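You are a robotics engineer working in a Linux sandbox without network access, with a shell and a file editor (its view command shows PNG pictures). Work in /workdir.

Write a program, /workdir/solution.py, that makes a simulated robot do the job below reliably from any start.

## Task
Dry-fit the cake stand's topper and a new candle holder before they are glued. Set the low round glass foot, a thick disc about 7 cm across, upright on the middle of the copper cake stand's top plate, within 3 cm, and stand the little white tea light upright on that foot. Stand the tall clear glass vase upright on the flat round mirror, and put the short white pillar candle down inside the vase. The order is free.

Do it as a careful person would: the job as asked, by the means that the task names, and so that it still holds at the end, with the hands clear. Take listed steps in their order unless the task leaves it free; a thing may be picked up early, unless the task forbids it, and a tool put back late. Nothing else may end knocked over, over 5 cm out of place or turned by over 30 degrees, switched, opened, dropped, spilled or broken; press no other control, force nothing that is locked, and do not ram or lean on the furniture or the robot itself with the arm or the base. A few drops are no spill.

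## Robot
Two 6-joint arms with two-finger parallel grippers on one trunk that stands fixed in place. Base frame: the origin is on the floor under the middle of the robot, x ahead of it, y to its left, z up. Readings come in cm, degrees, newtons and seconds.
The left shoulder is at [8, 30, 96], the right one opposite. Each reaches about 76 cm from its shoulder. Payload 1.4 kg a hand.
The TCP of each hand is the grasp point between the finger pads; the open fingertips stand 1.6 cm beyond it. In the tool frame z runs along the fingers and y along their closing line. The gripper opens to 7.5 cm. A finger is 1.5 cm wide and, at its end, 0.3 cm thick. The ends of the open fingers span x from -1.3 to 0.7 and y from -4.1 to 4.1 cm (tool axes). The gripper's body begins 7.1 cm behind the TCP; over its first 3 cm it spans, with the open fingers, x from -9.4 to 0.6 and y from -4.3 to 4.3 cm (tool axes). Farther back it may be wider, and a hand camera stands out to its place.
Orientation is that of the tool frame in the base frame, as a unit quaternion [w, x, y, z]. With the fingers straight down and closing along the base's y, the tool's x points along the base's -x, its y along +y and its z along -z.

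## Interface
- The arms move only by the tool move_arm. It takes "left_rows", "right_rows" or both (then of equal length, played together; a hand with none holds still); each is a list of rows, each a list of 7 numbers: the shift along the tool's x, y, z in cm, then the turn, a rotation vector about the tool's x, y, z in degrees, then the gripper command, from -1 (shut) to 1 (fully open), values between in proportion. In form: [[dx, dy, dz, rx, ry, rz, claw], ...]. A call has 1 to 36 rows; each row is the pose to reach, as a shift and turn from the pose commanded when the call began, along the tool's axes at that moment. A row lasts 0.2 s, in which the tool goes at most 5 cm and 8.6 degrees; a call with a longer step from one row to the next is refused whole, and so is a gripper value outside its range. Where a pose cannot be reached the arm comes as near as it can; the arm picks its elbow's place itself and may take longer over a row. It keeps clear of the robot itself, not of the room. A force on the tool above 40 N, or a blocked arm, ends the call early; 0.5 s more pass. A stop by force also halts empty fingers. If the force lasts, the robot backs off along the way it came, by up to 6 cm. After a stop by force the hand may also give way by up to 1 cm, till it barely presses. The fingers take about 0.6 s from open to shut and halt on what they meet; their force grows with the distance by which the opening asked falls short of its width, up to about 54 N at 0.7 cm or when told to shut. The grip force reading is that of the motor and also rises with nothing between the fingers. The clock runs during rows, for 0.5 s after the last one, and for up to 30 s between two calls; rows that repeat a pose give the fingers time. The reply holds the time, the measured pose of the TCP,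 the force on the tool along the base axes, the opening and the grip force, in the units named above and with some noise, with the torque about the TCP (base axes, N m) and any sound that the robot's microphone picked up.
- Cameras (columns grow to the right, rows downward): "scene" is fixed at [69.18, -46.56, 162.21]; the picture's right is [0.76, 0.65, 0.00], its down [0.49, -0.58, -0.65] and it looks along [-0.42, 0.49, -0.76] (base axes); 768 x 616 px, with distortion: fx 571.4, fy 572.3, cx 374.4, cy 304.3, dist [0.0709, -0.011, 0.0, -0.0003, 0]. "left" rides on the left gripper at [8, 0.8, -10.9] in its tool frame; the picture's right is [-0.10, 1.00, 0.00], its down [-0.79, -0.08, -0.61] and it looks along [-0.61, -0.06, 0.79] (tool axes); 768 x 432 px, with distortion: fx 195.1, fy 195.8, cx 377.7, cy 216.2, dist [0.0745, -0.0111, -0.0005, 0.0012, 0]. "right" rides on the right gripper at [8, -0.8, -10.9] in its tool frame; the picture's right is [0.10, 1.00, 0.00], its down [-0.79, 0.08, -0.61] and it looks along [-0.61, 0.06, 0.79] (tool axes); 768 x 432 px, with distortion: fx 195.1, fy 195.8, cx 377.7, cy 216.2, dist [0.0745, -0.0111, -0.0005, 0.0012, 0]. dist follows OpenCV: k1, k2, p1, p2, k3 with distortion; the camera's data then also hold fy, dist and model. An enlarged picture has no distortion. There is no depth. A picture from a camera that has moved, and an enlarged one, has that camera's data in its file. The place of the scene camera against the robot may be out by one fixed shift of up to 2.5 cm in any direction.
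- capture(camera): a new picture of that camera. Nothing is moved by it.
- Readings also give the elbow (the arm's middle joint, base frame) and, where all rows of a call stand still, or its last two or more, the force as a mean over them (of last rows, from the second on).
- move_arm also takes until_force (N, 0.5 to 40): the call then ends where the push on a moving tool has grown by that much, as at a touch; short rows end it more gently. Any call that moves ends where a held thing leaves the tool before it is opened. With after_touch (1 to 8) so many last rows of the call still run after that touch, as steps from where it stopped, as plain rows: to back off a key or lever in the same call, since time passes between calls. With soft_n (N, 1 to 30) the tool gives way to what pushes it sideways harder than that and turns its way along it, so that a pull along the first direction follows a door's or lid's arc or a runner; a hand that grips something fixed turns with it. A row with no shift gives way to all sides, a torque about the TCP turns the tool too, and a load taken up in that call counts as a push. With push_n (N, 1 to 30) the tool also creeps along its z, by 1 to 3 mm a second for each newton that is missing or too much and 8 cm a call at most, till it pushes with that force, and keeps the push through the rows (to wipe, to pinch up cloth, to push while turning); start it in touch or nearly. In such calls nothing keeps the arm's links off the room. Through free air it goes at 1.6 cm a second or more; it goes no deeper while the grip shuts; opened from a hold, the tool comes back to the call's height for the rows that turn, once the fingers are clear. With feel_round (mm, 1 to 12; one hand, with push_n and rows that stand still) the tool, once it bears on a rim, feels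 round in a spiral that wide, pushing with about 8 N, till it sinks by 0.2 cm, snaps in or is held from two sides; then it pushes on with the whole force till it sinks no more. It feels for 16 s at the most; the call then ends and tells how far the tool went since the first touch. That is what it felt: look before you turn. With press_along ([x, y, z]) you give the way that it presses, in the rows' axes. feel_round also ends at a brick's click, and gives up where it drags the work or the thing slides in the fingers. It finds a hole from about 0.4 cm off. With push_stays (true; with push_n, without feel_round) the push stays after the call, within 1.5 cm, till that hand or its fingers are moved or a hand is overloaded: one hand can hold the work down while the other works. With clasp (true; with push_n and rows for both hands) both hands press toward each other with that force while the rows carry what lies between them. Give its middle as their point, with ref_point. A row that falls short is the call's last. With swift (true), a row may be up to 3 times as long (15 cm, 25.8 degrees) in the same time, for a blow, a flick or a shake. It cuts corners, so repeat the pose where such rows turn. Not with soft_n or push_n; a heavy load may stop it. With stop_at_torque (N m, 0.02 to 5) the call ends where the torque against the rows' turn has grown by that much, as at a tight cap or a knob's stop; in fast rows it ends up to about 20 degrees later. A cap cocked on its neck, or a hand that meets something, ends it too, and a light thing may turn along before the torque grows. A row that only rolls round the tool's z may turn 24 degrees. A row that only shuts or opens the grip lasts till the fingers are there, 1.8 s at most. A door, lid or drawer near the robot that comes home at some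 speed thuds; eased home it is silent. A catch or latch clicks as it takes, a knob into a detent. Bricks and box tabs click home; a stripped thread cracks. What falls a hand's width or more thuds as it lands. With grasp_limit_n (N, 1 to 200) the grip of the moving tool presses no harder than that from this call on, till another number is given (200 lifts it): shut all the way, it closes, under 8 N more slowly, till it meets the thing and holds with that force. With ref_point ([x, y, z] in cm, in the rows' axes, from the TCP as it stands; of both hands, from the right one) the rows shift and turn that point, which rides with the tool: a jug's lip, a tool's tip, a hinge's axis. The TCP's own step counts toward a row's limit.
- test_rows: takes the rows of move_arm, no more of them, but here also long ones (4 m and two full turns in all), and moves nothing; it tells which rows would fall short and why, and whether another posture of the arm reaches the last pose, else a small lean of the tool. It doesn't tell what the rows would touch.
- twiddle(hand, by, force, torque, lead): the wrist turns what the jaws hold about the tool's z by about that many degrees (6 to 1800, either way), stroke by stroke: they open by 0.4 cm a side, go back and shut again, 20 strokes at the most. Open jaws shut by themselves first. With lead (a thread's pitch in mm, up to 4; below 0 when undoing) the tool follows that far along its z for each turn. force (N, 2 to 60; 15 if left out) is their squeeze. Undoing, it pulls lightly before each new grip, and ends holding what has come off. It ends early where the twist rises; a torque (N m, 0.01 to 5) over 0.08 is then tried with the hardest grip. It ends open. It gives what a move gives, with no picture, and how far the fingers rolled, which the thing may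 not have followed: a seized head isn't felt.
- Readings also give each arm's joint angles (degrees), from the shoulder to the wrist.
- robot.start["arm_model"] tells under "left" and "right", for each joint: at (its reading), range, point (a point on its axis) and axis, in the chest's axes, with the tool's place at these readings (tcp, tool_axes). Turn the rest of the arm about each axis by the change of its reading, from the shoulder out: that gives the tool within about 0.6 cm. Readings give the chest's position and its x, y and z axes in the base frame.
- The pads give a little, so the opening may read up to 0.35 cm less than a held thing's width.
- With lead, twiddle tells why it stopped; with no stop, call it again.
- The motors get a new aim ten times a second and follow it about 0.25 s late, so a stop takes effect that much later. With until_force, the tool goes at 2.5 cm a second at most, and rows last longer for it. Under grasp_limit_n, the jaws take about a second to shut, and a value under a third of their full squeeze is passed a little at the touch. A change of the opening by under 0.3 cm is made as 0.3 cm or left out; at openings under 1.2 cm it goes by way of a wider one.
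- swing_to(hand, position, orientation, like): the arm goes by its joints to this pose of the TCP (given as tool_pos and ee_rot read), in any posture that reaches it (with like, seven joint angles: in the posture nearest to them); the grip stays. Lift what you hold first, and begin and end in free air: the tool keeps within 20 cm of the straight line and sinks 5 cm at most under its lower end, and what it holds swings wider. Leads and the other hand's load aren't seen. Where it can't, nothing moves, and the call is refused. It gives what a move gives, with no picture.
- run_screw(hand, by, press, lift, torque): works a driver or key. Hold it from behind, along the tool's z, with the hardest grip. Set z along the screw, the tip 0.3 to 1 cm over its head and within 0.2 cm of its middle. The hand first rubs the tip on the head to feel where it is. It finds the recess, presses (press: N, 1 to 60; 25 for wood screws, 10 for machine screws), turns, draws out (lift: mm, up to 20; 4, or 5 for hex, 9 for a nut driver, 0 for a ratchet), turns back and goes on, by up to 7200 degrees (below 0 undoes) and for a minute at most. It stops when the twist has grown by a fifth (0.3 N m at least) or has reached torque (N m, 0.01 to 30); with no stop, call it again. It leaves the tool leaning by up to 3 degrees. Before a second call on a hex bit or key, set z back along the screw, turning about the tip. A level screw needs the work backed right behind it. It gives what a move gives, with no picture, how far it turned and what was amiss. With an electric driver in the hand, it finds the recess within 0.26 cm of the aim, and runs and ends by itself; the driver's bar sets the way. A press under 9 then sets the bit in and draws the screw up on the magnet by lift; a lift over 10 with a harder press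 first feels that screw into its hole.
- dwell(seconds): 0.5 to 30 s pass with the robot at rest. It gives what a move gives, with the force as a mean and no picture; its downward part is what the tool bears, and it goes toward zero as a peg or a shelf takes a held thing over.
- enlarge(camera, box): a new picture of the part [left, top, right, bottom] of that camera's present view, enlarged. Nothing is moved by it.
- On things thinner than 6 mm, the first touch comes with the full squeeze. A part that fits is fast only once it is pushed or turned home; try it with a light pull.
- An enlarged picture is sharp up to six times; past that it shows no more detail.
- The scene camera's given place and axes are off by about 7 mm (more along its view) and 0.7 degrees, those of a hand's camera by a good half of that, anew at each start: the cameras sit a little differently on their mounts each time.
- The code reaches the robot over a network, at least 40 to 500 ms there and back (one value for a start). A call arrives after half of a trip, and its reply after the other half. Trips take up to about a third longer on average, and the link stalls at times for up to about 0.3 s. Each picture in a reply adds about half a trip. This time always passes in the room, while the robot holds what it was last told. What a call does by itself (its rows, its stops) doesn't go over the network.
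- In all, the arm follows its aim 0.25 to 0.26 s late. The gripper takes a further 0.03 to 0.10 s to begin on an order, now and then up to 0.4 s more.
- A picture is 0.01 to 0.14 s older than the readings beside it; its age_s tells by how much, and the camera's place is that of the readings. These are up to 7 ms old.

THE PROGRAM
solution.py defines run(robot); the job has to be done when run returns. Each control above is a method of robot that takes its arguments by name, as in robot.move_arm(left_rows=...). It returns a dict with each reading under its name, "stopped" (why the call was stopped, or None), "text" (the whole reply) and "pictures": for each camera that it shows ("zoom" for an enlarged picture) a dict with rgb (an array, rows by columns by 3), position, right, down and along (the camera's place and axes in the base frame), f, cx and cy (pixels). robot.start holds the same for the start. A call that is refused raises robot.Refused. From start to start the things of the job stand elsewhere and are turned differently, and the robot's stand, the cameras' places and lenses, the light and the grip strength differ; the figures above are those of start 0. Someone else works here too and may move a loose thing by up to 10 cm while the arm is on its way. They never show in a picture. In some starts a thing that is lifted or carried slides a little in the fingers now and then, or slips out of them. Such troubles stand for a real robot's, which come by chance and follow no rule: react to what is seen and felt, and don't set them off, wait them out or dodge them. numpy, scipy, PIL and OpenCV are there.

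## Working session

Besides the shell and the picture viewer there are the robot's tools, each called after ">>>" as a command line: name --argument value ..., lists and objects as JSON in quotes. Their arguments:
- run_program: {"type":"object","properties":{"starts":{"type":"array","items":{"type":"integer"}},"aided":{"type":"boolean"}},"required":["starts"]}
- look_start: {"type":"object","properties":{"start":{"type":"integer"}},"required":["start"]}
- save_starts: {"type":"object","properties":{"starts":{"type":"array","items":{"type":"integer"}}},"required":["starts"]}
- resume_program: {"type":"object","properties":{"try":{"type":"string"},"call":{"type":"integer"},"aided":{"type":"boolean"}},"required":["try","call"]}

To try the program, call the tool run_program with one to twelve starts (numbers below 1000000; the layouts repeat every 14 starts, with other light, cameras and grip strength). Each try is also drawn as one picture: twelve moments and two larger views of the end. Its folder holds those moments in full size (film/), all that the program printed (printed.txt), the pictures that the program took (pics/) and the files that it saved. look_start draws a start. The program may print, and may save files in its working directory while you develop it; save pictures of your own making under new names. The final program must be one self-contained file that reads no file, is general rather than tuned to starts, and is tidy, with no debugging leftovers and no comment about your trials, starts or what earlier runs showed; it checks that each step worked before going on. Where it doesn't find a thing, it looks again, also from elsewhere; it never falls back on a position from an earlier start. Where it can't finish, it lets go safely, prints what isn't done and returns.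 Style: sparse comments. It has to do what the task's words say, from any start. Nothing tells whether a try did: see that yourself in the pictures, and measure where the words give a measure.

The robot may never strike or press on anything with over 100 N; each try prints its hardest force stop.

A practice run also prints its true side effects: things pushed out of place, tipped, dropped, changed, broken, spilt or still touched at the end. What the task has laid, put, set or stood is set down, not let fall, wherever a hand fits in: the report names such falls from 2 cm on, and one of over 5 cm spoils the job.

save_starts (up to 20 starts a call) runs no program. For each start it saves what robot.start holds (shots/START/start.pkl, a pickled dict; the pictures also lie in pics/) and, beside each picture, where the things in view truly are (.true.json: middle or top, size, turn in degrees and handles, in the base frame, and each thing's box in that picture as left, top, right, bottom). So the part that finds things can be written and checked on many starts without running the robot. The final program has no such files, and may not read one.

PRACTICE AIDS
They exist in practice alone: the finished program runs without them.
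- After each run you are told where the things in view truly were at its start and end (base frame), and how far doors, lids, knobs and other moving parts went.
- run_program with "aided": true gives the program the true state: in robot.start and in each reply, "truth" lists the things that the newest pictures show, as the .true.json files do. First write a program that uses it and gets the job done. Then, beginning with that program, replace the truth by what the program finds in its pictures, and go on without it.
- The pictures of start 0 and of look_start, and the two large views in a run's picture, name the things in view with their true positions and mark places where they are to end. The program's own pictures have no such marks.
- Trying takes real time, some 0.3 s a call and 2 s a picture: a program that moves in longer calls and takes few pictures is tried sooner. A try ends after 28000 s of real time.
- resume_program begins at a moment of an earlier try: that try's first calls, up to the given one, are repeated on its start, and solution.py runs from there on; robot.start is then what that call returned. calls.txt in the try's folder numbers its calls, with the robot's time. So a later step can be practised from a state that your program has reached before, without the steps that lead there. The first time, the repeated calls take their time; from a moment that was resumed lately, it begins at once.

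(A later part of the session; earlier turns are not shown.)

View /workdir/v/ends_final.png

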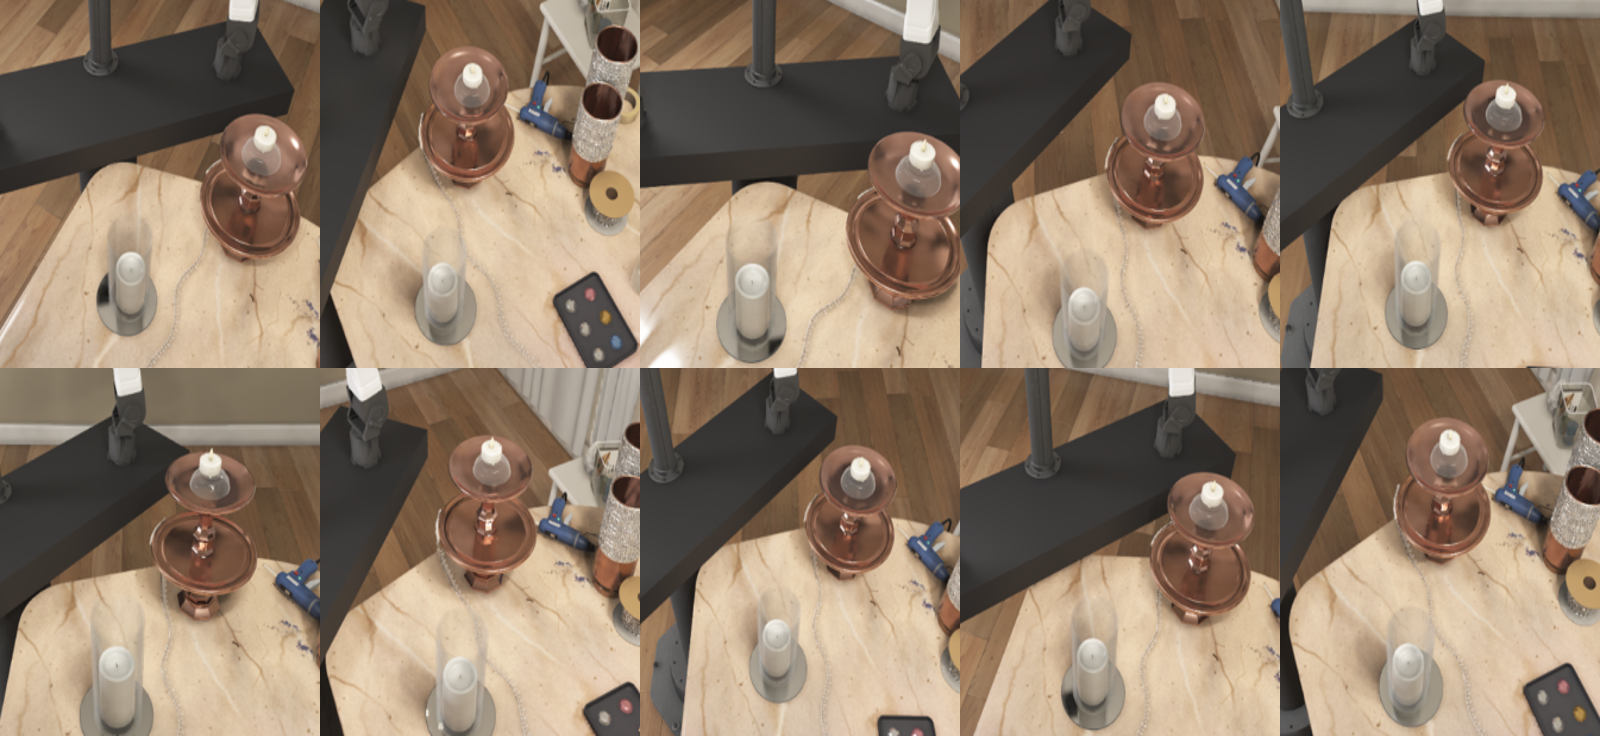

